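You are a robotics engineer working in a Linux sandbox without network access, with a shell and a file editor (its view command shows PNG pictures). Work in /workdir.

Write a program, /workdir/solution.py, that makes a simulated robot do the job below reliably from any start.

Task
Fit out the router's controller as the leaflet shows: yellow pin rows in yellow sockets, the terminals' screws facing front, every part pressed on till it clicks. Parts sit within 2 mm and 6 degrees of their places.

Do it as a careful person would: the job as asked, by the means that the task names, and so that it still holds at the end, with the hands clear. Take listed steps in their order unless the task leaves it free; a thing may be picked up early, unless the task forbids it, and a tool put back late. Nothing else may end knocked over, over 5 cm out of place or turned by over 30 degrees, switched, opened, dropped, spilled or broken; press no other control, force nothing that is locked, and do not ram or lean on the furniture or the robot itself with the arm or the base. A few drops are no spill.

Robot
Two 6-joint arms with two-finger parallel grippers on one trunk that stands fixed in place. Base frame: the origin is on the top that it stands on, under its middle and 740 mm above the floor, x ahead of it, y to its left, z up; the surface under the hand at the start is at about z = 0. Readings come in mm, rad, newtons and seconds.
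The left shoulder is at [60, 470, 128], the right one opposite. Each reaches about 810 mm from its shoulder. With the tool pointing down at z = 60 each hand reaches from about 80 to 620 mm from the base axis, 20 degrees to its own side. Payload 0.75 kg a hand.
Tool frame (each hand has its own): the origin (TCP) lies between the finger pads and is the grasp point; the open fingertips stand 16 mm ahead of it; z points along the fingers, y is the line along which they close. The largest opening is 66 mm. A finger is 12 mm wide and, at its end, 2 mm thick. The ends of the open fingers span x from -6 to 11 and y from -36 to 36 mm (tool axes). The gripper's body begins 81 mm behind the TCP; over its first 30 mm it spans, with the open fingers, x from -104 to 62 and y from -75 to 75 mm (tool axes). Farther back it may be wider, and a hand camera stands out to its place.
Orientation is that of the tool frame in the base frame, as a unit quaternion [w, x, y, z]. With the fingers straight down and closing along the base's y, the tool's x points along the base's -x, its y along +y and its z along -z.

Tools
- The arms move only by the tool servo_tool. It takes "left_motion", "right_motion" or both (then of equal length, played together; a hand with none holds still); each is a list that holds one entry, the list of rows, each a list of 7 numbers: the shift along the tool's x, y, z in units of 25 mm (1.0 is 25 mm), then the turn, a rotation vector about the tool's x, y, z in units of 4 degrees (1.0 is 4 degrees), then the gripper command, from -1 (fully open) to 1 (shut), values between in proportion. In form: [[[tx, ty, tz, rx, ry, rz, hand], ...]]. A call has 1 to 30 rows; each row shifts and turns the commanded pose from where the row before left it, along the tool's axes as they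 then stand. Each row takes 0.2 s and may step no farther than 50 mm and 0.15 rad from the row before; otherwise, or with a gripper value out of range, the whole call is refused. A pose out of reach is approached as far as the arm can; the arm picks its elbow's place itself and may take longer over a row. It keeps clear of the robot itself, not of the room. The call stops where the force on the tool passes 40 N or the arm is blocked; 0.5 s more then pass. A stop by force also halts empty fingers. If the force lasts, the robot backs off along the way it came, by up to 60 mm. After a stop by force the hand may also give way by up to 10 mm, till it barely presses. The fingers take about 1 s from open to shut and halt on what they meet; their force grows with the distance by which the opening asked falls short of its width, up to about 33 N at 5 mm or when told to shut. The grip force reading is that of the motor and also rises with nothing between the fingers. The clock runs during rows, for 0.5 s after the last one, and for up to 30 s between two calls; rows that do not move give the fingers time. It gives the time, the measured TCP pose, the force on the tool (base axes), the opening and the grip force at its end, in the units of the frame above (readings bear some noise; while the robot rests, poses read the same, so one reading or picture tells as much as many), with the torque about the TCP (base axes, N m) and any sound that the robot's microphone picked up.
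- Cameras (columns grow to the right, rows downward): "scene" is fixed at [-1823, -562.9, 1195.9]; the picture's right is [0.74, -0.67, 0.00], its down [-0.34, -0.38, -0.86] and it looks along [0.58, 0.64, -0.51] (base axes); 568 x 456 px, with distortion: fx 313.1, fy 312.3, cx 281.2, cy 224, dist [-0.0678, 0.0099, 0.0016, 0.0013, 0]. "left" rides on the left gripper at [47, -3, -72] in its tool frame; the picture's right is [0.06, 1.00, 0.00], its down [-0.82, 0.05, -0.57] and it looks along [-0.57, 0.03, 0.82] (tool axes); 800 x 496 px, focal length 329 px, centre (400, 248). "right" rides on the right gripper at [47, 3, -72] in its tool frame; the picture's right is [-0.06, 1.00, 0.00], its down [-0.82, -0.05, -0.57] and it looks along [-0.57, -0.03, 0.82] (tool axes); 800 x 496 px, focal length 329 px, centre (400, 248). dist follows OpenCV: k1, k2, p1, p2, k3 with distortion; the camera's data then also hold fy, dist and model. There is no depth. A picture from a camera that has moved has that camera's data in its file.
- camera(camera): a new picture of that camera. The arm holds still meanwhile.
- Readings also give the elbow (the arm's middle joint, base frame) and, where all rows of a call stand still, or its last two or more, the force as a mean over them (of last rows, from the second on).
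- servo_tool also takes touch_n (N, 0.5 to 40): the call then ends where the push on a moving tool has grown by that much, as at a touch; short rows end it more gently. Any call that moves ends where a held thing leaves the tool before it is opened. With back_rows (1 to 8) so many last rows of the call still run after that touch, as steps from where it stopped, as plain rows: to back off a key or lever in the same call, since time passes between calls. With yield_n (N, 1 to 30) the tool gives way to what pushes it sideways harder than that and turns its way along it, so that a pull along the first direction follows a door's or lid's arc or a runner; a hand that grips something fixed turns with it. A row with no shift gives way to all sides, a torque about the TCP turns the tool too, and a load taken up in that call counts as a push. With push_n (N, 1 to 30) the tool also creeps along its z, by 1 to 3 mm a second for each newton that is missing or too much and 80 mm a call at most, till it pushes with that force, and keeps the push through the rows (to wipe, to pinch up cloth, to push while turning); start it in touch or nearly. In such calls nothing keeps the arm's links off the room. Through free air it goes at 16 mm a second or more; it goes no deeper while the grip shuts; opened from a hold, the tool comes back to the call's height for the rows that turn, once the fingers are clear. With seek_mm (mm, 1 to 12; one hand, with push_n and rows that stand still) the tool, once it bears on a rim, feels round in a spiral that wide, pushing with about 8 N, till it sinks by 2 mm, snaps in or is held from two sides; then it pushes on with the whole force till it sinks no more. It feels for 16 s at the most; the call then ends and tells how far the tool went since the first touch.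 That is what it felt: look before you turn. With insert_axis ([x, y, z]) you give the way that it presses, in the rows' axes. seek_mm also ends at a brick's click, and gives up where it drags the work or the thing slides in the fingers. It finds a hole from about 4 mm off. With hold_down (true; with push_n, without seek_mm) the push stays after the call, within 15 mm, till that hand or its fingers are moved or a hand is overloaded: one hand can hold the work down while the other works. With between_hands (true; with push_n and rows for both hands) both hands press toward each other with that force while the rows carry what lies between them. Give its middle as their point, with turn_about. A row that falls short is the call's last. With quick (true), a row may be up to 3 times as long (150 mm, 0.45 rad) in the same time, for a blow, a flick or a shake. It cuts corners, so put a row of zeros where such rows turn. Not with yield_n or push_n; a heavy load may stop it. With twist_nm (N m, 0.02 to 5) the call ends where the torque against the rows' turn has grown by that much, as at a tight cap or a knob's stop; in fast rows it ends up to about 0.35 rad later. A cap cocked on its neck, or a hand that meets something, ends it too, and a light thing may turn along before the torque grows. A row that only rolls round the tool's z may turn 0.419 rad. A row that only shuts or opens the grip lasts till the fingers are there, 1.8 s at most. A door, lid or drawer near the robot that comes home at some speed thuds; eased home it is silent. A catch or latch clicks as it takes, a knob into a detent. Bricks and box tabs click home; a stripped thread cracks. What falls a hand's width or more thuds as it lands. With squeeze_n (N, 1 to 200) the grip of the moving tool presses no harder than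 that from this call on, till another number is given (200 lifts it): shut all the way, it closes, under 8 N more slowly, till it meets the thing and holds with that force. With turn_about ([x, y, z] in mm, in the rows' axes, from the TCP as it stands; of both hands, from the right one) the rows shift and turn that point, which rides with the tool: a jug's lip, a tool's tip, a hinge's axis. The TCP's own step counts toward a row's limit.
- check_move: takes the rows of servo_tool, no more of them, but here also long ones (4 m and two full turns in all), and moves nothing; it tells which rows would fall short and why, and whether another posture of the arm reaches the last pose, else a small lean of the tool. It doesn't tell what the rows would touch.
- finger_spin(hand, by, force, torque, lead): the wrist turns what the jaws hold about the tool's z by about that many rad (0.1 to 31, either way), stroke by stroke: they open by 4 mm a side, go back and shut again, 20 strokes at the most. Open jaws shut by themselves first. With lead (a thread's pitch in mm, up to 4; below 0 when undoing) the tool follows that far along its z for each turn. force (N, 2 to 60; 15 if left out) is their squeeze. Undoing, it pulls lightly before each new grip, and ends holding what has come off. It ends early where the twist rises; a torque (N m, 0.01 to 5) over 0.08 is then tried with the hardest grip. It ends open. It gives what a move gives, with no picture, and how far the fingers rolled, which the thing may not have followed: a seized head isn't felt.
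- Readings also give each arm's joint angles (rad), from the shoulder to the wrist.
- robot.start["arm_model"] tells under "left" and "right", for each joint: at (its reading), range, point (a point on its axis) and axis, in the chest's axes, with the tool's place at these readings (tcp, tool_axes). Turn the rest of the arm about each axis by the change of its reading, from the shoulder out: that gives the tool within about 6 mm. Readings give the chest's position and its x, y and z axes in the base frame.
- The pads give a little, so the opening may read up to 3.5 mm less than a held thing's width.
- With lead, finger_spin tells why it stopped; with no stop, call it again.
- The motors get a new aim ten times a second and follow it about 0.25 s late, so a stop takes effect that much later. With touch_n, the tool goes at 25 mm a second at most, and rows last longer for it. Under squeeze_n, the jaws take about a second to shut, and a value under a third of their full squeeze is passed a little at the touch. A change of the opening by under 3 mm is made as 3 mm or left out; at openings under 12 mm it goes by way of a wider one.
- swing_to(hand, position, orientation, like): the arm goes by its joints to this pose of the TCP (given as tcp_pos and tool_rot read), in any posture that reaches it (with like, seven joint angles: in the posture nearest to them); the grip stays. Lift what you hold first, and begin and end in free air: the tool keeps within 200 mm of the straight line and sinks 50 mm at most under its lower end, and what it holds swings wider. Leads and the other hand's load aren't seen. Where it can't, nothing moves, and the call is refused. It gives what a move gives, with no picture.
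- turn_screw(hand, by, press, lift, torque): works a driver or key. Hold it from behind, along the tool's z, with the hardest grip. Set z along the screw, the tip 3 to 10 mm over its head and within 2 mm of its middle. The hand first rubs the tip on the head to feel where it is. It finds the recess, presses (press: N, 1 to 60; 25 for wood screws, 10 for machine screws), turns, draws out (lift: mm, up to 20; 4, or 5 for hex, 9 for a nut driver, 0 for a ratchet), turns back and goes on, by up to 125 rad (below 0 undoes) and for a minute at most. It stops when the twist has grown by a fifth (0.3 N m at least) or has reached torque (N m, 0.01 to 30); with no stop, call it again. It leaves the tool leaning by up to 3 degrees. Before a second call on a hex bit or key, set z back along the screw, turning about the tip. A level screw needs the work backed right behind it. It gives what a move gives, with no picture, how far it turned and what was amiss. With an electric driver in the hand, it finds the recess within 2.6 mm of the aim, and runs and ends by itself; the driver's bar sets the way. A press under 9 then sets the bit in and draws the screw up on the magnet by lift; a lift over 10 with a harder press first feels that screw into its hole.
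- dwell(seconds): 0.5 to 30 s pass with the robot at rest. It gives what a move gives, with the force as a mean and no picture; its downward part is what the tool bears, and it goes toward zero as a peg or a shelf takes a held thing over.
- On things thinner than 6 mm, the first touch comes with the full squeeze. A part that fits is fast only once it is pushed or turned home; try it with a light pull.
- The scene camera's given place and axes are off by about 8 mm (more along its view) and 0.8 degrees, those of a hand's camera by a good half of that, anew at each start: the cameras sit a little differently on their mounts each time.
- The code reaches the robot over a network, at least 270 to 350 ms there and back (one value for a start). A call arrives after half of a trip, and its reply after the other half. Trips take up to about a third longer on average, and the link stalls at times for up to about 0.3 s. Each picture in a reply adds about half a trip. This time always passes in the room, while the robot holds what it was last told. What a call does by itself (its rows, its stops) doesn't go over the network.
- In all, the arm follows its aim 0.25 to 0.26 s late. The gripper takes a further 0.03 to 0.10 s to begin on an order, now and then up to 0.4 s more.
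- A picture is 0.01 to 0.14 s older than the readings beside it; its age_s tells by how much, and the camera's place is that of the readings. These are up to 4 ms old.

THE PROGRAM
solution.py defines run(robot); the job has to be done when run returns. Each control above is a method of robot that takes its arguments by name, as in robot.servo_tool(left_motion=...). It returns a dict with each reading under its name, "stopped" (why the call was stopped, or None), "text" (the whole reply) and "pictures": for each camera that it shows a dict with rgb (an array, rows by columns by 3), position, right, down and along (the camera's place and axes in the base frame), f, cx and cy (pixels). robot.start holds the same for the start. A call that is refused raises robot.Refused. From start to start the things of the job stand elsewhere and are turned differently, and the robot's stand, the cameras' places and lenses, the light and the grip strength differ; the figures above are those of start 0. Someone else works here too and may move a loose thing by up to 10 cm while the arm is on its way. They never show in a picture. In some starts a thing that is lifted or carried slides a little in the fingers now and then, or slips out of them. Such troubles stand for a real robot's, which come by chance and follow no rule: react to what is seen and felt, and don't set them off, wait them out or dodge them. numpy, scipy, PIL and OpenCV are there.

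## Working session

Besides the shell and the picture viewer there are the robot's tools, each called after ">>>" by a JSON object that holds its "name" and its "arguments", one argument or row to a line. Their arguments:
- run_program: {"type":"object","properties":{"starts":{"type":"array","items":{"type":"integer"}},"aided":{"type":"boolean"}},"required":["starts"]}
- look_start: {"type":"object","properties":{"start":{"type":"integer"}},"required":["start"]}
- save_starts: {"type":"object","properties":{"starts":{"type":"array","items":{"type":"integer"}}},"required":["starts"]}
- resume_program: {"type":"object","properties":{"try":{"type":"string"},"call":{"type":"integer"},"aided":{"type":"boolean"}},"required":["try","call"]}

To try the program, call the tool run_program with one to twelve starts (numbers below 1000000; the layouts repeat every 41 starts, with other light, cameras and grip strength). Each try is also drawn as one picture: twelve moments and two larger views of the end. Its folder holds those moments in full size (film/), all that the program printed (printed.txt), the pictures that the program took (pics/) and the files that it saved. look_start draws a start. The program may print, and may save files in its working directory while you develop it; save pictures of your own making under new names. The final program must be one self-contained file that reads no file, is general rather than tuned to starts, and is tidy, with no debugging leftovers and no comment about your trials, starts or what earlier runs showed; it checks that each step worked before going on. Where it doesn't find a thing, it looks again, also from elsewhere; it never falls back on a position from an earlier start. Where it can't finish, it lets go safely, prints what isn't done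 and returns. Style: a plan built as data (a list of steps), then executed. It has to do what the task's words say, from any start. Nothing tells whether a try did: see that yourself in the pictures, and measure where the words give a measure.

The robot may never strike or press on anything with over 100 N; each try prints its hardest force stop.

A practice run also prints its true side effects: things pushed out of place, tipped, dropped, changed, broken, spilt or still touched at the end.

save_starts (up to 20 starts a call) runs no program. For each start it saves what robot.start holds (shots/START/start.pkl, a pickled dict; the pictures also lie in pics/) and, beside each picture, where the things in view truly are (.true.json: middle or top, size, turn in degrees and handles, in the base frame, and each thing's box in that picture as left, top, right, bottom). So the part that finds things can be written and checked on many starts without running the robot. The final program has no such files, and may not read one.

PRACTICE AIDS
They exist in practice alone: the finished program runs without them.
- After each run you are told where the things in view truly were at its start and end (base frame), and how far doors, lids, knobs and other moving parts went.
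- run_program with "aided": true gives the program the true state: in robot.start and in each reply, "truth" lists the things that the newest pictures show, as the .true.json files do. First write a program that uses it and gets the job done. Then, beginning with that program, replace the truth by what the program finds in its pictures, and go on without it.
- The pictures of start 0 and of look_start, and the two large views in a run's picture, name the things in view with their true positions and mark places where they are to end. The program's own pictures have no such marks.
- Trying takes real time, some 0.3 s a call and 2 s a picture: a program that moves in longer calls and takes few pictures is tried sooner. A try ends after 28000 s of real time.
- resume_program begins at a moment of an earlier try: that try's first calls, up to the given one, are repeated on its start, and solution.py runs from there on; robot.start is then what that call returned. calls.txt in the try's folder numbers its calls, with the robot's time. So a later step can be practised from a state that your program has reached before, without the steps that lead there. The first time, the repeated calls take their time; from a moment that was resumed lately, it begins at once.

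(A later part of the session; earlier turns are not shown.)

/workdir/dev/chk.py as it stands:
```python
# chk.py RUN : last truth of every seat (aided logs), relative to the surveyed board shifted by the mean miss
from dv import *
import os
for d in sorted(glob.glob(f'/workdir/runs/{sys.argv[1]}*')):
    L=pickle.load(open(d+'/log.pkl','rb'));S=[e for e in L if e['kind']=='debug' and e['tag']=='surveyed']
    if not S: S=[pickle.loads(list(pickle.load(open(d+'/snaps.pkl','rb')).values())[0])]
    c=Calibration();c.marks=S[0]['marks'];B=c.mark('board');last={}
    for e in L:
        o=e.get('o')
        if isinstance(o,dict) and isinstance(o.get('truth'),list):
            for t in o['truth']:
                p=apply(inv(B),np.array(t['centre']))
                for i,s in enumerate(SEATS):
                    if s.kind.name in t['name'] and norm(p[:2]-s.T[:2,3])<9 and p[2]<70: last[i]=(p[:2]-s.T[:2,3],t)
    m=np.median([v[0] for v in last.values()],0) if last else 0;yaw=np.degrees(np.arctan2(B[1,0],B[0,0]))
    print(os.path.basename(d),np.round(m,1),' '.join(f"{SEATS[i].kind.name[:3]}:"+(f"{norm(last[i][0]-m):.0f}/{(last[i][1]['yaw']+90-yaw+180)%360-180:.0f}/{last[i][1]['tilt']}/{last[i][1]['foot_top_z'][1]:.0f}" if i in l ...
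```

>>> {"name": "run_program", "arguments": {
  "starts": [20,21,22,23,24,25]
}}

```text
start 20: the program ran to its end; ended at 1246 s after 552 calls; force stops 0; side effects: none; picture: runs/035_start20/film.png
truly, at the start (base frame, mm): stepper driver middle [393.0, 19.0, 11.0], turned 177.0 degrees; stepper driver middle [358.0, 346.0, 11.0], turned 83.0 degrees; stepper driver middle [409.0, 279.0, 11.0], turned -165.0 degrees; relay middle [320.0, 208.0, 18.0], turned 14.0 degrees; fuse middle [393.0, -97.0, 2.0], turned -13.0 degrees; motor terminal middle [252.0, 253.0, 21.0], turned -109.0 degrees; motor terminal middle [267.0, 206.0, 21.0], turned -64.0 degrees; cover middle [205.0, -312.0, 8.0], turned 56.0 degrees; fan middle [403.0, -38.0, 14.0], turned -130.0 degrees; speed knob middle [326.0, -372.0, 9.0], turned -43.0 degrees; controller leaflet middle [557.0, -27.0, 133.0], turned -91.0 degrees
truly, at the end (base frame, mm): relay middle [262.0, 66.0, 24.0], turned -90.0 degrees; motor terminal middle [217.0, 24.0, 22.0], turned -89.0 degrees; motor terminal middle [217.0, -20.0, 22.0], turned -90.0 degrees; motor terminal middle [217.0, 68.0, 22.0], turned -88.0 degrees; power terminal middle [217.0, -66.0, 22.0], turned -89.0 degrees; cover middle [283.0, 0.0, 50.0], turned -90.0 degrees; fan middle [283.0, 0.0, 60.0], turned -89.0 degrees; stop pin middle [280.0, -558.0, 26.0], turned -90.0 degrees; rest button middle [225.0, -558.0, 21.0], turned -90.0 degrees; heel post middle [335.0, -580.0, 31.0], turned -90.0 degrees; stop pin middle [280.0, -610.0, 26.0], turned -90.0 degrees; rest button middle [225.0, -610.0, 21.0], turned -90.0 degrees; heel post middle [335.0, -640.0, 31.0], turned -90.0 degrees; stop pin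 middle [280.0, -662.0, 26.0], turned -90.0 degrees; rest button middle [225.0, -662.0, 21.0], turned -90.0 degrees
Done: look the table over.
Done: fit the stepper drivers.
Done: fit the processor module.
Done: fit the relay.
Done: fit the fuse.
Done: fit the motor terminals.
Done: fit the power terminal.
Done: check the parts on the board.
Done: fit the cover.
Done: fit the fan.
Done: fit the speed knob.

start 21: the program ran to its end; ended at 1507 s after 646 calls; force stops 0; side effects: none; picture: runs/035_start21/film.png
truly, at the start (base frame, mm): stepper driver middle [308.0, 157.0, 11.0], turned 74.0 degrees; stepper driver middle [390.0, 89.0, 11.0], turned -176.0 degrees; processor module middle [493.0, 360.0, 8.0], turned -140.0 degrees; motor terminal middle [287.0, 250.0, 16.0], turned 134.0 degrees; motor terminal middle [332.0, 287.0, 21.0], turned -82.0 degrees; cover middle [88.0, -154.0, 8.0], turned 23.0 degrees; fan middle [273.0, -248.0, 14.0], turned 11.0 degrees; heel post middle [335.0, -530.0, 31.0], turned -90.0 degrees; heel post middle [335.0, -590.0, 31.0], turned -90.0 degrees; clamping leaflet middle [534.0, -810.0, 133.0], turned -90.0 degrees
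truly, at the end (base frame, mm): motor terminal middle [217.0, 30.0, 22.0], turned -90.0 degrees; power terminal middle [217.0, -16.0, 22.0], turned -89.0 degrees; cover middle [283.0, 50.0, 50.0], turned -90.0 degrees; fan middle [283.0, 50.0, 59.0], turned -90.0 degrees; speed knob middle [262.0, -24.0, 55.0], turned -177.0 degrees; stop pin middle [280.0, -508.0, 26.0], turned -90.0 degrees; rest button middle [225.0, -508.0, 21.0], turned -90.0 degrees; heel post middle [335.0, -530.0, 31.0], turned -90.0 degrees; stop pin middle [280.0, -560.0, 26.0], turned -90.0 degrees; rest button middle [225.0, -560.0, 21.0], turned -90.0 degrees; heel post middle [335.0, -590.0, 31.0], turned -90.0 degrees; stop pin middle [280.0, -612.0, 26.0], turned -90.0 degrees; rest button middle [225.0, -612.0, 21.0], turned -90.0 degrees
Done: look the table over.
Backing off: the left arm was held up.
Backing off: the driver is not as expected.
Done: fit the stepper drivers.
Done: fit the processor module.
Backing off: the relay is not in the hand as expected.
While backing off, the relay is not in the hand as expected.
Backing off: the relay is not in the hand as expected.
While backing off, the relay is not in the hand as expected.
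Backing off: the relay is not in the hand as expected.
While backing off, the relay is not in the hand as expected.
Backing off: the relay is not in the hand as expected.
While backing off, the relay is not in the hand as expected.
Done: fit the relay.
Done: fit the fuse.
Done: fit the motor terminals.
Done: fit the power terminal.
Done: check the parts on the board.
Done: fit the cover.
Done: fit the fan.
Backing off: the knob is not where it was.
Done: fit the speed knob.

start 22: the program ran to its end; ended at 1272 s after 549 calls; force stops 0; side effects: none; picture: runs/035_start22/film.png
truly, at the start (base frame, mm): stepper driver middle [288.0, -104.0, 17.0], turned 52.0 degrees; relay middle [411.0, -26.0, 8.0], turned 66.0 degrees; fuse middle [423.0, -110.0, 2.0], turned -71.0 degrees; motor terminal middle [367.0, 162.0, 21.0], turned -61.0 degrees; motor terminal middle [330.0, 153.0, 21.0], turned -103.0 degrees; motor terminal middle [311.0, 195.0, 21.0], turned -77.0 degrees; power terminal middle [274.0, 126.0, 21.0], turned -114.0 degrees; cover middle [224.0, -357.0, 8.0], turned -28.0 degrees; fan middle [354.0, -227.0, 14.0], turned -140.0 degrees; controller leaflet middle [588.0, -3.0, 133.0], turned -89.0 degrees
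truly, at the end (base frame, mm): relay middle [312.0, 16.0, 24.0], turned -90.0 degrees; motor terminal middle [267.0, -26.0, 22.0], turned -90.0 degrees; motor terminal middle [267.0, -70.0, 22.0], turned -90.0 degrees; motor terminal middle [267.0, 18.0, 22.0], turned -89.0 degrees; power terminal middle [267.0, -116.0, 22.0], turned -89.0 degrees; cover middle [333.0, -50.0, 50.0], turned -90.0 degrees; fan middle [333.0, -50.0, 59.0], turned -179.0 degrees; speed knob middle [312.0, -124.0, 55.0], turned -70.0 degrees; rest button middle [275.0, -608.0, 21.0], turned -90.0 degrees; stop pin middle [330.0, -608.0, 26.0], turned -90.0 degrees; heel post middle [385.0, -630.0, 31.0], turned -90.0 degrees; rest button middle [275.0, -660.0, 21.0], turned -90.0 degrees; stop pin middle [330.0, -660.0, 26.0], turned -90.0 degrees; heel post middle [385.0, -690.0, 31.0], turned -90.0 degrees; rest button middle [275.0, -712.0, 21.0], turned -90.0 degrees; stop pin middle [330.0, -712.0, 26.0], turned -90.0 degrees
Done: look the table over.
Done: fit the stepper drivers.
Backing off: the module is not where it was.
Done: fit the processor module.
Backing off: the right arm does not reach.
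Done: fit the relay.
Done: fit the fuse.
Done: fit the motor terminals.
Done: fit the power terminal.
Done: check the parts on the board.
Done: fit the cover.
Done: fit the fan.
Done: fit the speed knob.

start 23: the program ran to its end; ended at 1640 s after 704 calls; force stops 0; side effects: none; picture: runs/035_start23/film.png
truly, at the start (base frame, mm): stepper driver middle [414.0, -104.0, 11.0], turned -122.0 degrees; stepper driver middle [329.0, -13.0, 20.0], turned -152.0 degrees; stepper driver middle [444.0, 274.0, 11.0], turned -32.0 degrees; processor module middle [137.0, 221.0, 8.0], turned 99.0 degrees; relay middle [409.0, -49.0, 8.0], turned 9.0 degrees; motor terminal middle [368.0, 215.0, 21.0], turned -88.0 degrees; motor terminal middle [333.0, 222.0, 21.0], turned -82.0 degrees; motor terminal middle [365.0, 131.0, 21.0], turned -120.0 degrees; power terminal middle [268.0, 123.0, 16.0], turned 89.0 degrees; cover middle [332.0, -331.0, 8.0], turned 13.0 degrees; fan middle [240.0, -221.0, 14.0], turned -84.0 degrees; speed knob middle [368.0, -214.0, 9.0], turned 121.0 degrees; controller leaflet middle [602.0, -97.0, 133.0], turned -93.0 degrees
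truly, at the end (base frame, mm): stepper driver middle [351.0, -50.0, 23.0], turned -90.0 degrees; processor module middle [312.0, -42.0, 20.0], turned -90.0 degrees; relay middle [312.0, 16.0, 24.0], turned -90.0 degrees; motor terminal middle [267.0, 18.0, 22.0], turned -89.0 degrees; motor terminal middle [267.0, -26.0, 22.0], turned -90.0 degrees; motor terminal middle [267.0, -70.0, 22.0], turned -89.0 degrees; power terminal middle [267.0, -116.0, 22.0], turned -90.0 degrees; cover middle [333.0, -50.0, 50.0], turned -90.0 degrees; fan middle [333.0, -50.0, 59.0], turned -89.0 degrees; speed knob middle [312.0, -124.0, 55.0], turned 82.0 degrees; rest button middle [275.0, -608.0, 21.0], turned -90.0 degrees; stop pin middle [330.0, -608.0, 26.0], turned -90.0 degrees; heel post middle [385.0, -630.0, 31.0], turned -90.0 degrees; rest button middle [275.0, -660.0, 21.0], turned -90.0 degrees; stop pin middle [330.0, -660.0, 26.0], turned -90.0 degrees; heel post middle [385.0, -690.0, 31.0], turned -90.0 degrees
Done: look the table over.
Backing off: the left arm was held up.
The driver has slipped out of the fingers.
Backing off: the right arm was held up.
The driver has slipped out of the fingers.
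Backing off: the right arm was held up.
The driver has slipped out of the fingers.
Backing off: the right arm was held up.
The driver has slipped out of the fingers.
Backing off: the right arm was held up.
The driver has slipped out of the fingers.
Backing off: the grip on the driver is not right.
Backing off: the left arm was held up.
The driver has slipped out of the fingers.
Backing off: the grip on the driver is not right.
Backing off: the grip on the driver is not right.
Done: fit the stepper drivers.
Done: fit the processor module.
Done: fit the relay.
Backing off: the fuse is not as expected.
Backing off: the fuse is not where it was.
Done: fit the fuse.
Done: fit the motor terminals.
Done: fit the power terminal.
Done: check the parts on the board.
Done: fit the cover.
Done: fit the fan.
Done: fit the speed knob.

start 24: the program ran to its end; ended at 1495 s after 645 calls; force stops 0; side effects: none; picture: runs/035_start24/film.png
truly, at the start (base frame, mm): stepper driver middle [331.0, 323.0, 11.0], turned -106.0 degrees; stepper driver middle [459.0, 228.0, 11.0], turned -178.0 degrees; stepper driver middle [282.0, 3.0, 17.0], turned 72.0 degrees; processor module middle [387.0, 62.0, 8.0], turned 179.0 degrees; fuse middle [376.0, -184.0, 2.0], turned -46.0 degrees; motor terminal middle [336.0, 194.0, 21.0], turned -100.0 degrees; motor terminal middle [360.0, 133.0, 16.0], turned -141.0 degrees; motor terminal middle [285.0, 140.0, 21.0], turned -75.0 degrees; cover middle [255.0, -381.0, 8.0], turned -105.0 degrees; fan middle [196.0, -191.0, 14.0], turned 60.0 degrees; controller leaflet middle [576.0, -36.0, 133.0], turned -93.0 degrees
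truly, at the end (base frame, mm): processor module middle [312.0, -42.0, 21.0], turned -89.0 degrees; relay middle [312.0, 16.0, 24.0], turned -89.0 degrees; fuse middle [312.0, -90.0, 21.0], turned -89.0 degrees; motor terminal middle [267.0, -26.0, 22.0], turned -90.0 degrees; motor terminal middle [267.0, 18.0, 22.0], turned -90.0 degrees; motor terminal middle [267.0, -70.0, 22.0], turned -90.0 degrees; power terminal middle [267.0, -116.0, 22.0], turned -89.0 degrees; cover middle [333.0, -50.0, 50.0], turned -90.0 degrees; fan middle [333.0, -50.0, 60.0], turned 91.0 degrees; speed knob middle [312.0, -124.0, 55.0], turned 45.0 degrees; rest button middle [275.0, -608.0, 21.0], turned -90.0 degrees; stop pin middle [330.0, -608.0, 26.0], turned -90.0 degrees; heel post middle [385.0, -630.0, 31.0], turned -90.0 degrees; rest button middle [275.0, -660.0, 21.0], turned -90.0 degrees; stop pin middle [330.0, -660.0, 26.0], turned -90.0 degrees; heel post middle [385.0, -690.0, 31.0], turned -90.0 degrees
Done: look the table over.
Done: fit the stepper drivers.
Done: fit the processor module.
Done: fit the relay.
Backing off: the grip on the fuse is not right.
Backing off: the grip on the fuse is not right.
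Done: fit the fuse.
Done: fit the motor terminals.
Done: fit the power terminal.
Done: check the parts on the board.
Done: fit the cover.
Done: fit the fan.
Done: fit the speed knob.

start 25: the program ran to its end; ended at 1514 s after 653 calls; force stops 0; side effects: none; picture: runs/035_start25/film.png
truly, at the start (base frame, mm): stepper driver middle [368.0, 286.0, 17.0], turned 39.0 degrees; stepper driver middle [421.0, 388.0, 11.0], turned 148.0 degrees; stepper driver middle [342.0, 153.0, 14.0], turned 68.0 degrees; processor module middle [89.0, 193.0, 8.0], turned -143.0 degrees; relay middle [211.0, 317.0, 8.0], turned -107.0 degrees; fuse middle [459.0, 321.0, 2.0], turned 122.0 degrees; motor terminal middle [352.0, 344.0, 21.0], turned -75.0 degrees; motor terminal middle [303.0, 281.0, 21.0], turned -115.0 degrees; motor terminal middle [278.0, 231.0, 21.0], turned -87.0 degrees; power terminal middle [237.0, 70.0, 9.0], turned 106.0 degrees; cover middle [164.0, -272.0, 8.0], turned -101.0 degrees; fan middle [203.0, -93.0, 14.0], turned -71.0 degrees; speed knob middle [310.0, -115.0, 9.0], turned -171.0 degrees; heel post middle [385.0, -530.0, 31.0], turned -90.0 degrees; stop pin middle [330.0, -560.0, 26.0], turned -90.0 degrees; heel post middle [385.0, -590.0, 31.0], turned -90.0 degrees
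truly, at the end (base frame, mm): motor terminal middle [267.0, 74.0, 22.0], turned -89.0 degrees; motor terminal middle [267.0, 30.0, 22.0], turned -89.0 degrees; cover middle [333.0, 50.0, 50.0], turned -90.0 degrees; fan middle [333.0, 50.0, 59.0], turned -89.0 degrees; speed knob middle [312.0, -24.0, 55.0], turned -171.0 degrees; rest button middle [275.0, -508.0, 21.0], turned -90.0 degrees; stop pin middle [330.0, -508.0, 26.0], turned -90.0 degrees; heel post middle [385.0, -530.0, 31.0], turned -90.0 degrees; rest button middle [275.0, -560.0, 21.0], turned -90.0 degrees; stop pin middle [330.0, -560.0, 26.0], turned -90.0 degrees; heel post middle [385.0, -590.0, 31.0], turned -90.0 degrees; rest button middle [275.0, -612.0, 21.0], turned -90.0 degrees; stop pin middle [330.0, -612.0, 26.0], turned -90.0 degrees
Done: look the table over.
Done: fit the stepper drivers.
Done: fit the processor module.
Done: fit the relay.
Done: fit the fuse.
Done: fit the motor terminals.
Backing off: the grip on the power terminal is not right.
Done: fit the power terminal.
Done: check the parts on the board.
Done: fit the cover.
Done: fit the fan.
Done: fit the speed knob.
```

```bash
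cd /workdir/runs; for d in 035_*; do echo "== $d: $(grep -v '^Done' $d/printed.txt | tr '\n' ' ' | cut -c1-600) [done $(grep -c '^Done' $d/printed.txt)]"; done; ls 035_start20 035_start20/film
```

```text
== 035_start20:  [done 11]
== 035_start21: Backing off: the left arm was held up. Backing off: the driver is not as expected. Backing off: the relay is not in the hand as expected. While backing off, the relay is not in the hand as expected. Backing off: the relay is not in the hand as expected. While backing off, the relay is not in the hand as expected. Backing off: the relay is not in the hand as expected. While backing off, the relay is not in the hand as expected. Backing off: the relay is not in the hand as expected. While backing off, the relay is not in the hand as expected. Backing off: the knob is not where it was.  [done 11]
== 035_start22: Backing off: the module is not where it was. Backing off: the right arm does not reach.  [done 11]
== 035_start23: Backing off: the left arm was held up. The driver has slipped out of the fingers. Backing off: the right arm was held up. The driver has slipped out of the fingers. Backing off: the right arm was held up. The driver has slipped out of the fingers. Backing off: the right arm was held up. The driver has slipped out of the fingers. Backing off: the right arm was held up. The driver has slipped out of the fingers. Backing off: the grip on the driver is not right. Backing off: the left arm was held up. The driver has slipped out of the fingers. Backing off: the grip on the driver is not right. Back [done 11]
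== 035_start24: Backing off: the grip on the fuse is not right. Backing off: the grip on the fuse is not right.  [done 11]
== 035_start25: Backing off: the grip on the power terminal is not right.  [done 11]
035_start20:
calls.txt
film
film.png
pics
printed.txt
solution.py

035_start20/film:
00_0s.png
01_41s.png
02_110s.png
03_162s.png
04_232s.png
05_292s.png
06_405s.png
07_512s.png
08_707s.png
09_976s.png
10_1086s.png
11_1246s.png
```

```bash
cd /workdir; ls; ls runs | tail -20; ls runs/035_start23; cmp solution.py dev/final_solution.py && echo same; cat runs/035_start23/printed.txt
```

```text
dev
pics
runs
shots
solution.py
start0
029_start45
029_start47
029_start48
029_start49
030_start43
031_start43
032_start43
033_start43
034_start52
034_start53
034_start55
034_start56
034_start84
034_start88
035_start20
035_start21
035_start22
035_start23
035_start24
035_start25
calls.txt
film
film.png
pics
printed.txt
solution.py
same
Done: look the table over.
Backing off: the left arm was held up.
The driver has slipped out of the fingers.
Backing off: the right arm was held up.
The driver has slipped out of the fingers.
Backing off: the right arm was held up.
The driver has slipped out of the fingers.
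Backing off: the right arm was held up.
The driver has slipped out of the fingers.
Backing off: the right arm was held up.
The driver has slipped out of the fingers.
Backing off: the grip on the driver is not right.
Backing off: the left arm was held up.
The driver has slipped out of the fingers.
Backing off: the grip on the driver is not right.
Backing off: the grip on the driver is not right.
Done: fit the stepper drivers.
Done: fit the processor module.
Done: fit the relay.
Backing off: the fuse is not as expected.
Backing off: the fuse is not where it was.
Done: fit the fuse.
Done: fit the motor terminals.
Done: fit the power terminal.
Done: check the parts on the board.
Done: fit the cover.
Done: fit the fan.
Done: fit the speed knob.
```

View /workdir/runs/035_start23/film.png

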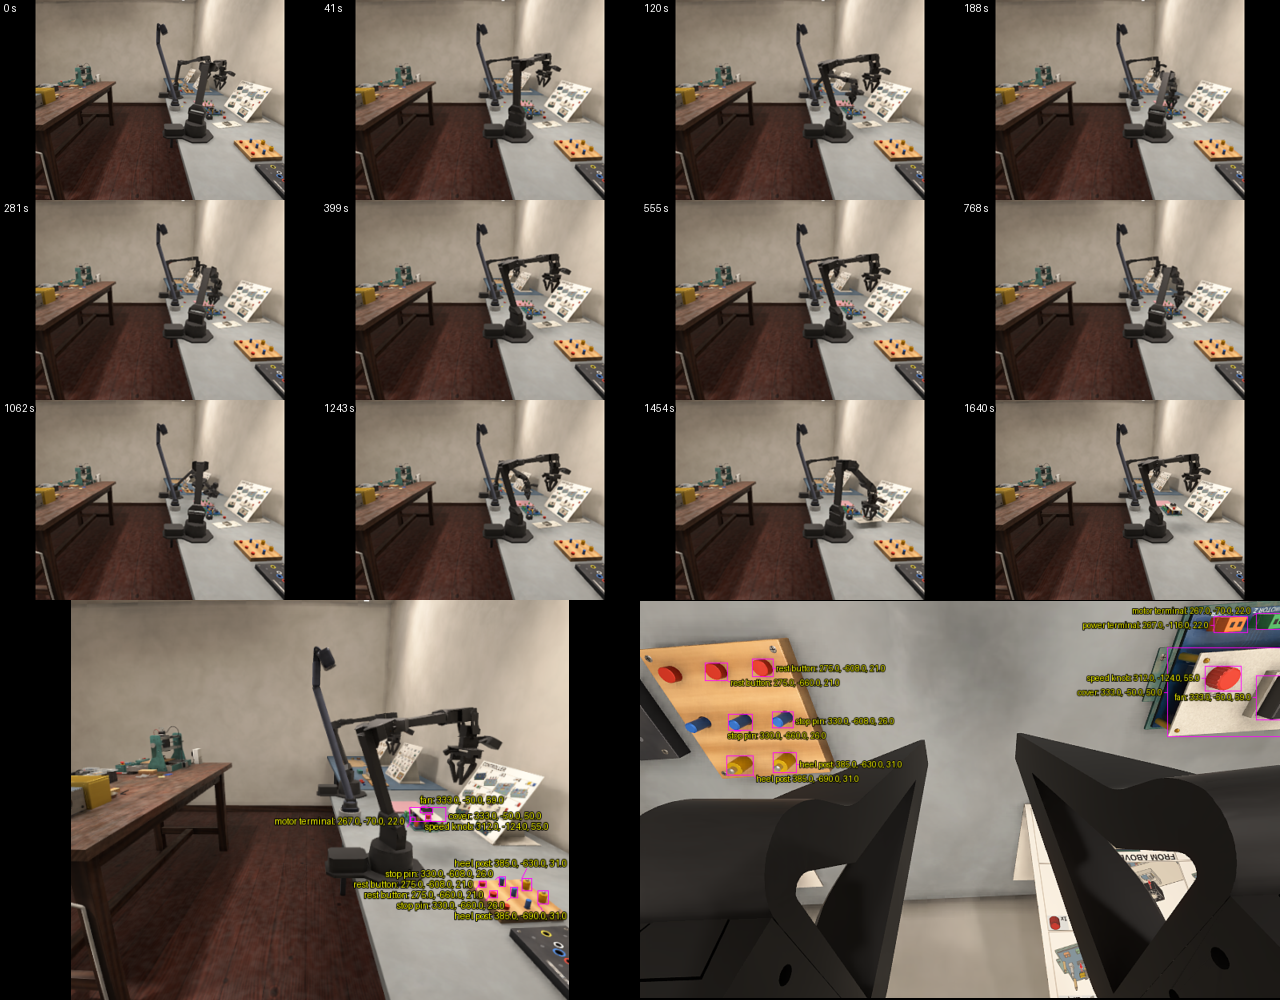

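```bash
cd /workdir; wc -l runs/035_start2*/calls.txt; head -c 3000 runs/035_start23/calls.txt; ls runs/035_start23/pics | wc -l; ls runs/035_start23/pics | tail -30; ls runs/035_start23/film
```

```text
  552 runs/035_start20/calls.txt
  646 runs/035_start21/calls.txt
  549 runs/035_start22/calls.txt
  704 runs/035_start23/calls.txt
  645 runs/035_start24/calls.txt
  653 runs/035_start25/calls.txt
 3749 total
1 1.0 s swing_to
2 4.5 s servo_tool
3 5.5 s swing_to
4 9.2 s servo_tool
5 12.3 s servo_tool
6 12.6 s camera
7 15.6 s servo_tool
8 15.9 s camera
9 18.9 s servo_tool
10 19.2 s camera
11 25.5 s servo_tool
12 25.8 s camera
13 29.8 s servo_tool
14 30.2 s camera
15 34.6 s servo_tool
16 37.7 s servo_tool
17 38.1 s camera
18 41.1 s servo_tool
19 41.5 s camera
20 44.5 s servo_tool
21 44.8 s camera
22 51.0 s servo_tool
23 51.4 s camera
24 55.4 s servo_tool
25 55.7 s camera
26 60.1 s servo_tool
27 94.5 s servo_tool
28 94.9 s camera
29 105.3 s servo_tool
30 110.1 s servo_tool
31 110.5 s camera
32 113.2 s servo_tool
33 113.5 s camera
34 116.2 s servo_tool
35 117.8 s servo_tool
36 120.1 s servo_tool
37 121.2 s servo_tool
38 122.4 s servo_tool
39 123.5 s swing_to
40 125.9 s servo_tool
41 126.2 s camera
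42 136.9 s servo_tool
43 141.0 s servo_tool
44 142.0 s swing_to
45 146.7 s servo_tool
46 147.0 s camera
47 149.7 s servo_tool
48 150.0 s camera
49 152.7 s servo_tool
50 155.0 s servo_tool
51 156.4 s servo_tool
52 158.7 s servo_tool
53 159.7 s servo_tool
54 160.9 s servo_tool
55 162.0 s swing_to
56 164.8 s servo_tool
57 165.2 s camera
58 176.5 s servo_tool
59 181.7 s servo_tool
60 182.0 s camera
61 184.7 s servo_tool
62 185.0 s camera
63 187.7 s servo_tool
64 189.1 s servo_tool
65 191.4 s servo_tool
66 192.5 s servo_tool
67 193.8 s servo_tool
68 194.8 s swing_to
69 197.3 s servo_tool
70 197.6 s camera
71 208.7 s servo_tool
72 209.0 s camera
73 211.7 s servo_tool
74 212.0 s camera
75 214.8 s servo_tool
76 216.3 s servo_tool
77 219.2 s servo_tool
78 220.2 s servo_tool
79 221.4 s servo_tool
80 222.5 s swing_to
81 225.6 s servo_tool
82 225.8 s camera
83 243.6 s servo_tool
84 244.6 s servo_tool
85 244.9 s camera
86 247.6 s servo_tool
87 247.9 s camera
88 250.6 s servo_tool
89 252.8 s servo_tool
90 254.3 s servo_tool
91 256.5 s servo_tool
92 257.5 s servo_tool
93 258.7 s servo_tool
94 259.8 s swing_to
95 263.9 s servo_tool
96 264.2 s camera
97 280.6 s servo_tool
98 280.9 s camera
99 283.6 s servo_tool
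100 284.2 s camera
101 286.9 s servo_tool
102 289.2 s servo_tool
103 295.0 s servo_tool
104 296.2 s servo_tool
105 299.1 s servo_tool
106 301.6 s servo_tool
107 301.9 s camera
108 315.0 s servo_tool
109 316.1 s swing_to
110 320.7 s servo_tool
111 321.1 s camera
112 323.8 s servo_tool
113 324.1 s camera
114 326.8 s servo_tool
115 328.0 s servo_tool
116 330.4 s servo_tool
117 331.4 s servo_tool
118 332.6 s servo_tool
119 333.7 s swing_to
120 336.2 s servo_tool
121 336.5 s camera
122 343.0 s servo_tool
123 347.1 s servo_tool
124 348.1 s swing_to
125 352.5 s servo_tool
126 352.9 s camera
127 364.0 s servo_tool
128 364.4 s camera
129 367.1 s servo_tool
130 367.4 s camera
131 370.0 s servo_tool
132 375.8 s servo_tool
133 377.1 s servo_tool
134 379.9 s servo_tool
135 384.6 s servo_tool
136 384.9 s camera
137 399.0 s servo_tool
138 403.9 s servo_tool
139 404.3 s camera
140 407.0 s servo_tool
141 407.3 s camera
142 410.0 s servo_tool
143 415.8 s servo_tool
144 417.0 s servo_tool
14408
701_right.json
701_right.png
705_right.json
705_right.png
707_right.json
707_right.png
710_right.json
710_right.png
713_right.json
713_right.png
716_right.json
716_right.png
729_right.json
729_right.png
732_right.json
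732_right.png
734_right.json
734_right.png
736_right.json
736_right.png
740_right.json
740_right.png
743_right.json
743_right.png
745_right.json
745_right.png
749_right.json
749_right.png
759_right.json
759_right.png
00_0s.png
01_41s.png
02_120s.png
03_188s.png
04_281s.png
05_399s.png
06_555s.png
07_768s.png
08_1062s.png
09_1243s.png
10_1454s.png
11_1640s.png
```

```bash
cd /workdir/dev; wc -l src/*.py; cat mk.sh; cat e9.py; cat s.sh; cat show.sh; cat res.sh
```

```text
   129 src/a_geo.py
   226 src/b_shapes.py
   163 src/c_vision.py
   141 src/d_models.py
    69 src/e_find.py
    93 src/f_search.py
    77 src/g_calibration.py
   218 src/h_scene.py
   171 src/i_arm.py
   395 src/j_planner.py
   258 src/k_cell.py
   317 src/l_job.py
    17 src/m_plan.py
    15 src/x_run.py
  2289 total
#!/bin/bash
# mk.sh experiment.py : sources + recorder + experiment
cd /workdir/dev; cat src/[a-w]_*.py rec.py "$@" > ../solution.py; python3 -m py_compile ../solution.py && wc -l ../solution.py; rm -rf ../__pycache__
import os,sys,traceback
def run(robot):
    robot=Rec(robot)
    if 'RESUME' in globals():
        COUNTER[0]=RESUME[1];fitter=restore(robot,pickle.load(open(f'/workdir/runs/{RESUME[0]}/snaps.pkl','rb'))[RESUME[1]])
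    else: fitter=Fitter(robot)
    CELL.append(fitter);steps=list(PLAN[1:]);t0=time.time();bad=''
    try:
        try:
            if 'RESUME' in globals():
                if RECOVER: fitter.recover()
                steps=steps[RESUME[2]:RESUME[3]]
            else: fitter.survey()
            while steps:
                name,action,arguments=steps[0];action(fitter,*arguments);print(f'Done: {name}.');steps.pop(0)
        except Trouble as trouble:
            print(f'Giving up: {trouble}.')
        fitter.withdraw()
        if steps: bad='Not done: ' + ', '.join(name for name, _, _ in steps) + '.';print(bad)
    except BaseException: bad='CRASH';print('CRASH',traceback.format_exc())
    finally: save();print('calls',COUNTER[0],'real',round(time.time()-t0),'cpu',round(time.process_time()));print(' '*3000+'.'+bad[:60])
#!/bin/bash
python3 chk.py $1; python3 sm.py $1 | sed -E 's/ \[[a-z]{3} -?[0-9.]+ [0-3]\]//g; s/ !calls.*//; s/ ok / /g; s/\[-?[0-9]+,-?[0-9]+,-?[0-9]+\]\/[0-9]+//' | grep -v -E '^[0-9]+ [a-z]+ [lr] ([0-9]+pass )?[0-9]+seat (g[0-6] F[0-9]+|[0-9]+tamp g0 F[0-9]+) *$' | tr '\n' ';' | sed 's/;==/\n==/g'; echo
#!/bin/bash
awk -v a=$2 -v b=$3 '($1+0>=a && $1+0<=b){p=1} ($1+0>b){p=0} p' /workdir/runs/$1/printed.txt | cut -c1-${4:-150} | sed 's/trust //; s/share //; s/px .* moved//'
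#!/bin/bash
# res.sh RUN call firststep laststep [recover]
cd /workdir/dev; echo "RESUME=('$1',$2,$3,$4);RECOVER=${5:-0}" > /tmp/resume.py; ./mk.sh /tmp/resume.py e9.py
```

```bash
cd /workdir/dev; cat src/l_job.py
```

```text
# ---------------------------------------------------------------- handling the parts

PROBES = np.array([(0, 0), (0, 0), (0, .9), (0, -.9), (.9, 0), (-.9, 0)])
FORCES = (9, 13, 16, 19, 23, 28, 33, 38)
SLOPE = np.radians(4.5)


class Fitter(Cell):
    """Picks parts up, passes them from hand to hand and presses them into their seats."""

    def steer(self, arm, part, approach, backs, span):
        """Bring a hand to a pose on a part, looking at the part before each stretch of the way."""
        giver = arm.partner
        for back in backs:
            shot, tilt = self.look(arm, masking=False), .1 if part.T[2, 2] > UPRIGHT else span / 3
            covariance, fingers = spread(span / 4, [tilt, tilt, span / 3]), NOTHING
            if giver.part:
                hand = part.T @ inv(giver.hold)
                covariance = along(hand, spread(span / 4, [1, span / 4, 1]))
                fingers = apply(hand, finger_outline(giver.opening + 2))
            seen = self.scene.follow(part, shot, covariance, span, fingers)
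            DEBUG('close_in', shot, kind=part.kind, seen=seen, before=part.T)
            if seen.trust < .22 or gap(seen.T, part.T)[1] > 15:
                raise Trouble(f'the {part.kind.name} is not as expected')
            part.T, span = seen.T, 5
            arm.slide(part.T @ approach @ shift(z=-back))

    def take(self, arm, part, option):
        goal, width = part.T @ option.approach, option.grasp.width
        for _ in range(3):
            if (np.abs(apply(inv(goal), arm.tool[:3, 3])) < [1.3, 1.5, 1.]).all():
                break
            arm.slide(goal, free=False)
        miss = unstep(inv(goal) @ arm.tool)
        arm.grip(0)
        DEBUG('gripped', None, opening=arm.opening, width=width, miss=miss[:3])
        if not max(width - 4.5, .6) < arm.opening < width + 2.5:
            raise Trouble(f'the grip on the {part.kind.name} is not right')
        arm.part, arm.hold = part, inv(option.grasp.T @ step(miss * ALONG_PADS))

    def release(self, arm, opening, back=HOVER):
        arm.part = None
        arm.grip(opening)
        arm.slide(arm.tool @ shift(z=-back))

    def pick(self, part, option):
        arm = self.arms[option.side]
        DEBUG('PICK', None, kind=part.kind, side=arm.side, cost=option.cost, at=part.centre.round(), tilt=np.degrees(np.arccos(min(part.T[2, 2],1))), width=option.grasp.width, opening=option.opening, lean=np.degrees(np.arccos(min(1,-(part.T @ option.approach)[2, 2]))))
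        arm.width = option.opening
        self.travel(arm, part.T @ option.approach @ shift(z=-HOVER))
        self.steer(arm, part, option.approach, (15, 0), 10)
        self.take(arm, part, option)
        if not part.socket:
            part.found_at = part.T
        arm.slide(shift(z=HOVER) @ arm.tool)
        self.inspect(arm, fresh=True)

    def hand_over(self, giver, option, opening):
        taker, part = giver.partner, giver.part
        DEBUG('PASS', None, kind=part.kind, side=taker.side, cost=option.cost, width=option.grasp.width, opening=opening)
        self.travel(giver, self.planner.meeting(giver, taker, option.grasp))
        self.inspect(giver)
        taker.width = opening
        self.travel(taker, part.T @ option.approach @ shift(z=-STAND_OFF), False)
        self.steer(taker, part, option.approach, (32, 15, 0), 15)
        self.take(taker, part, option)
        self.release(giver, giver.opening + 10, STAND_OFF)
        self.park(giver)
        self.inspect(taker, fresh=True)

    def put_down(self, arm):
        part = arm.part
        place, option = self.planner.depot(arm, arm.grasp)
        DEBUG('PUT', None, kind=part.kind, side=arm.side, place=f6(place))
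        self.travel(arm, shift(z=HOVER) @ place @ inv(arm.hold))
        arm.slide(shift(z=-1) @ place @ inv(arm.hold), free=False)
        part.T, part.trust, part.socket = place, .7, None
        self.release(arm, option.opening)

    def touch(self, part, option, depth):
        """Bring the fingertips to a part, aiming so much lower; gives the arm."""
        arm = self.arms[option.side]
        arm.width = option.grasp.width
        self.travel(arm, part.T @ option.approach @ shift(z=-HOVER))
        self.steer(arm, part, option.approach, (15, 6), 6)
        arm.slide(shift(z=-depth) @ part.T @ option.approach, free=False)
        return arm

    def let_off(self, arm):
        arm.slide(arm.tool @ shift(z=-HOVER))
        arm.grip(arm.width + 20)

    def shove(self, part):
        """Push a part that can't be gripped where it lies into the open."""
        option, way = self.planner.shoving(part)
        DEBUG('SHOVE', None, kind=part.kind, side=option.side, cost=option.cost, way=way)
        part.tried.append((option.side, option.grasp.T))
        arm = self.touch(part, option, 0)
        arm.slide(shift(*way) @ part.T @ option.approach, free=False)
        arm.slide(shift(*-4 * unit(way)) @ arm.tool, free=False)
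        part.T = shift(*way - 8 * unit(way)) @ part.T
        self.let_off(arm)

    def push(self, arm, point, depth, forces=FORCES):
        """Press till it clicks, gives by the depth or slips sideways, harder only if it stays put; tells of a click."""
        start, clicks, forces, moved = arm.tool[:3, 3], arm.clicks, list(forces), np.zeros(3)
        try:
            while forces and arm.clicks == clicks and -moved[2] < depth and norm(moved[:2]) < 2.5:
                force, height = forces[0], moved[2]
                arm.press(force, point, (-moved[0], -moved[1], -1))
                DEBUG('pressed', None, force=force, clicks=arm.clicks - clicks, z=arm.tool[2, 3])
                moved = arm.tool[:3, 3] - start
                if moved[2] > height - .8:
                    forces.pop(0)
            if arm.clicks > clicks:
                arm.press(min(force, 13), point)
            arm.press(0, point)
        except Trouble:
            pass
        return arm.clicks > clicks

    def insert(self, arm, option):
        """Set the held part on its socket and press it, till it clicks or at least stands well in."""
        part, seat, clicks = arm.part, option.seat, arm.clicks
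        board, place, drift, watcher = self.scene.fixture('board'), seat.T @ option.twin, np.zeros(2), None

        def goal(height, aside):
            if not self.planner.option(arm.side, self.scene.goal(option), arm.grasp, self.planner.room(), 3):
                raise Trouble(f'the {part.kind.name} has slid in the fingers')
            return board @ shift(*aside, seat.entry + height) @ place @ inv(arm.hold)

        def inside(miss):
            return miss[:, 2].max() < seat.entry - 2.5 and norm(miss[:, :2].mean(0)) < 1.8

        self.travel(arm, goal(22, drift))
        for attempt, probe in enumerate(PROBES):
            if attempt == (0 if part.kind.name in ('cover', 'fuse') else 1):
                watcher = self.post(arm)
            if not attempt:
                board = self.gauge(arm, option, board, watcher)[0]
            arm.slide(goal(7, probe + drift))
            board = self.gauge(arm, option, board, watcher)[0]
            for allowed in (.7, .8, .9, 1.1, 1.4, 1.8):
                arm.slide(goal(2.5, probe + drift))
                arm.slide(goal(-2.5, probe + drift), free=False)
                if arm.clicks > clicks:
                    return
                miss = self.gauge(arm, option, board, watcher)[1]
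                if norm(miss[:, :2] - probe).max() < allowed or inside(miss):
                    break
                drift -= .5 * np.clip(miss[:, :2].mean(0) - probe, -1.5, 1.5)
            else:
                break
            for forces in (FORCES[:5], FORCES[4:]) if attempt < 4 else (FORCES,):
                if self.push(arm, part.centre, seat.entry + 2, forces):
                    return
                if not inside(self.gauge(arm, option, board, watcher)[1]):
                    break
            else:
                return
        raise Trouble(f'the {part.kind.name} does not go in')

    def tamp(self, part, height, slope=np.zeros(2)):
        """Press on a part in its socket with the fingertips: on its middle, or on its high side till that is level.

        Gives the arm, and whether it clicked.
        """
        spot = .85 * np.abs(part.kind.foot[:, :2]).max(0) * unit(slope)
        part.T = self.scene.goal(part.socket) @ shift(z=height) @ pose(rot(np.array([slope[1], -slope[0], 0])))
        part.tamps += 1
        option = self.planner.tamping(part, spot)
        DEBUG('TAMP', None, kind=part.kind, side=option.side, cost=option.cost, spot=spot)
        clicks = self.arms[option.side].clicks
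        arm = self.touch(part, option, 2)
        if arm.clicks == clicks:
            self.push(arm, apply(arm.tool, FINGERTIP), slope @ spot or 8)
        self.let_off(arm)
        return arm, arm.clicks > clicks

    def level(self, part, arm=None):
        """See that a part that is home stands level; a fault that two views agree on is pressed out."""
        lines, faults = [], []
        for _ in range(7):
            stands, arm = self.check(arm or self.observe(part, lines), part), None
            DEBUG('STANDS', None, kind=part.kind, stands=np.r_[stands[0], np.degrees(stands[1:])] if stands is not None else None)
            if stands is None:
                continue
            faults.append(stands)
            height, *slope = np.mean(faults, 0)
            if height < 3.5 and norm(np.array(slope)) < SLOPE:
                return
            if len(faults) == 2:
                self.tamp(part, height, np.array(slope) * (norm(np.array(slope)) > SLOPE and not part.kind.stands))
                lines, faults = [], []
        print(f'The {part.kind.name} could not be seen to stand level.')

    def finish(self, part, arm, clicked):
        """Make sure that a part that has been let go in its socket is home."""
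        if not clicked:
            arm, clicked = self.tamp(part, 2)
        DEBUG('SEATED', None, clicked=clicked)
        if not clicked:
            stands = self.check(self.observe(part, []), part)
            if stands is None or stands[0] > 1.2 or part.tamps < 2:
                raise Trouble(f'the {part.kind.name} has not clicked')
        part.seat, part.T = part.socket.seat, self.scene.goal(part.socket)
        self.level(part, arm if clicked and part.kind.name != 'cover' else None)

    def seat(self, arm, option):
        part, clicks = arm.part, arm.clicks
        DEBUG('SEAT', None, kind=part.kind, side=arm.side, cost=option.cost, y=option.seat.T[1, 3], opening=option.opening, tool=f6(option.twin @ inv(arm.hold)))
        part.socket, part.tamps = option, 0
        try:
            self.insert(arm, option)
        except Trouble:
            if arm.clicks == clicks:
                raise
        self.release(arm, option.opening)
        self.finish(part, arm, arm.clicks > clicks)

    def fetch(self, seats):
        """Pick up a part for these seats, or else what is in the way; one that stands in its socket is pressed first."""
        part, boxed_in = self.planner.blocker(seats) or self.find(seats[0].kind), []
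        while part:
            before = part.T
            stands = self.check(self.observe(part, []), part) if part.socket else None
            if stands is None:
                part.T, part.socket = before, None
                self.examine(part)
            elif part.tamps < 2:
                return self.finish(part, None, False)
            else:
                part.T = part.T @ shift(z=stands[0])
            option = self.planner.from_table(part, part.T, self.scene.open_seats(part.kind))[1]
            part.failures += 1
            if option:
                part.tried.append((option.side, option.grasp.T))
                part.passes = 0
                return self.pick(part, option)
            boxed_in.append(part)
            near = [other for other in self.scene.loose() if other not in boxed_in and norm(other.centre - part.centre) < 60]
            part = min(near, key=lambda other: norm(other.centre - boxed_in[-1].centre), default=None)
        return self.shove(boxed_in[0])

    def advance(self, seats):
        """Take the next step toward filling one of these seats."""
        arm = next((arm for arm in self.arms.values() if arm.part), None)
        if arm is None:
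            return self.fetch(seats)
        part, planner = arm.part, self.planner
        part.passes += 1
        if part.kind is not seats[0].kind or part.passes > 4 or planner.blocker(seats, part):
            return self.put_down(arm)
        direct = planner.seating(arm.side, arm.grasp, seats, planner.room(), 1.5)
        if not part.kind.stands and part.passes < 4 and (direct is None or direct.cost > 4 + part.passes):
            cost, _, option, opening = planner.best_pair([Option(0, arm.side, arm.grasp, 0)],
                                                         planner.seatings(arm.partner.side, part, seats))
            if option and (direct is None or cost + 3 < direct.cost):
                part.tried.append((option.side, option.grasp.T))
                return self.hand_over(arm, option, opening)
        if direct is None:
            return self.put_down(arm)
        part.passes += 1
        return self.seat(arm, direct)

    def recover(self):
        """After a mishap: find out what the hands hold, and back them off from whatever they are near."""
        for arm in sorted(self.arms.values(), key=lambda arm: bool(arm.part)):
            part = arm.part
            try:
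                if part:
                    arm.grip(0)
                    if arm.opening < 1:
                        print(f'The {part.kind.name} has slipped out of the fingers.')
                        arm.part, part.T = None, shift(z=self.scene.ground(part.centre) + 8 - part.centre[2]) @ part.T
                if not arm.part and arm.width == 0:
                    arm.grip(arm.opening + 10)
                if Solids(arm.bodies(arm.q)).clearance(self.planner.room(arm=arm)) < 12:
                    arm.slide(shift(z=25) @ arm.tool if arm.part else arm.tool @ shift(z=-HOVER))
                if arm.part:
                    self.inspect(arm)
            except Trouble as trouble:
                print(f'While backing off, {trouble}.')

    def attempt(self, action, subject):
        try:
            action(subject)
        except (Trouble, np.linalg.LinAlgError) as trouble:
            print(f'Backing off: {trouble}.')
            self.recover()

    def fit(self, name):
        """Fill all seats of one kind of part."""
        scene, kind = self.scene, KINDS[name]
        for _ in range(25 * len(scene.open_seats(kind))):
            if scene.open_seats(kind):
                self.attempt(self.advance, scene.open_seats(kind))
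        if scene.open_seats(kind):
            raise Trouble(f'the {name} could not be fitted')
        scene.parts = [part for part in scene.parts if part not in scene.loose(kind)]

    def review(self):
        """Look at every fitted part once more, as fitting its neighbours may have tilted it."""
        for part in [part for part in self.scene.parts if part.seat]:
            self.attempt(self.level, part)

    def withdraw(self):
        """Lay down whatever is still held and take both hands away."""
        for arm in list(self.arms.values()) * 2:
            try:
                if arm.part:
                    self.put_down(arm)
                self.park(arm)
            except Trouble:
                self.recover()
```

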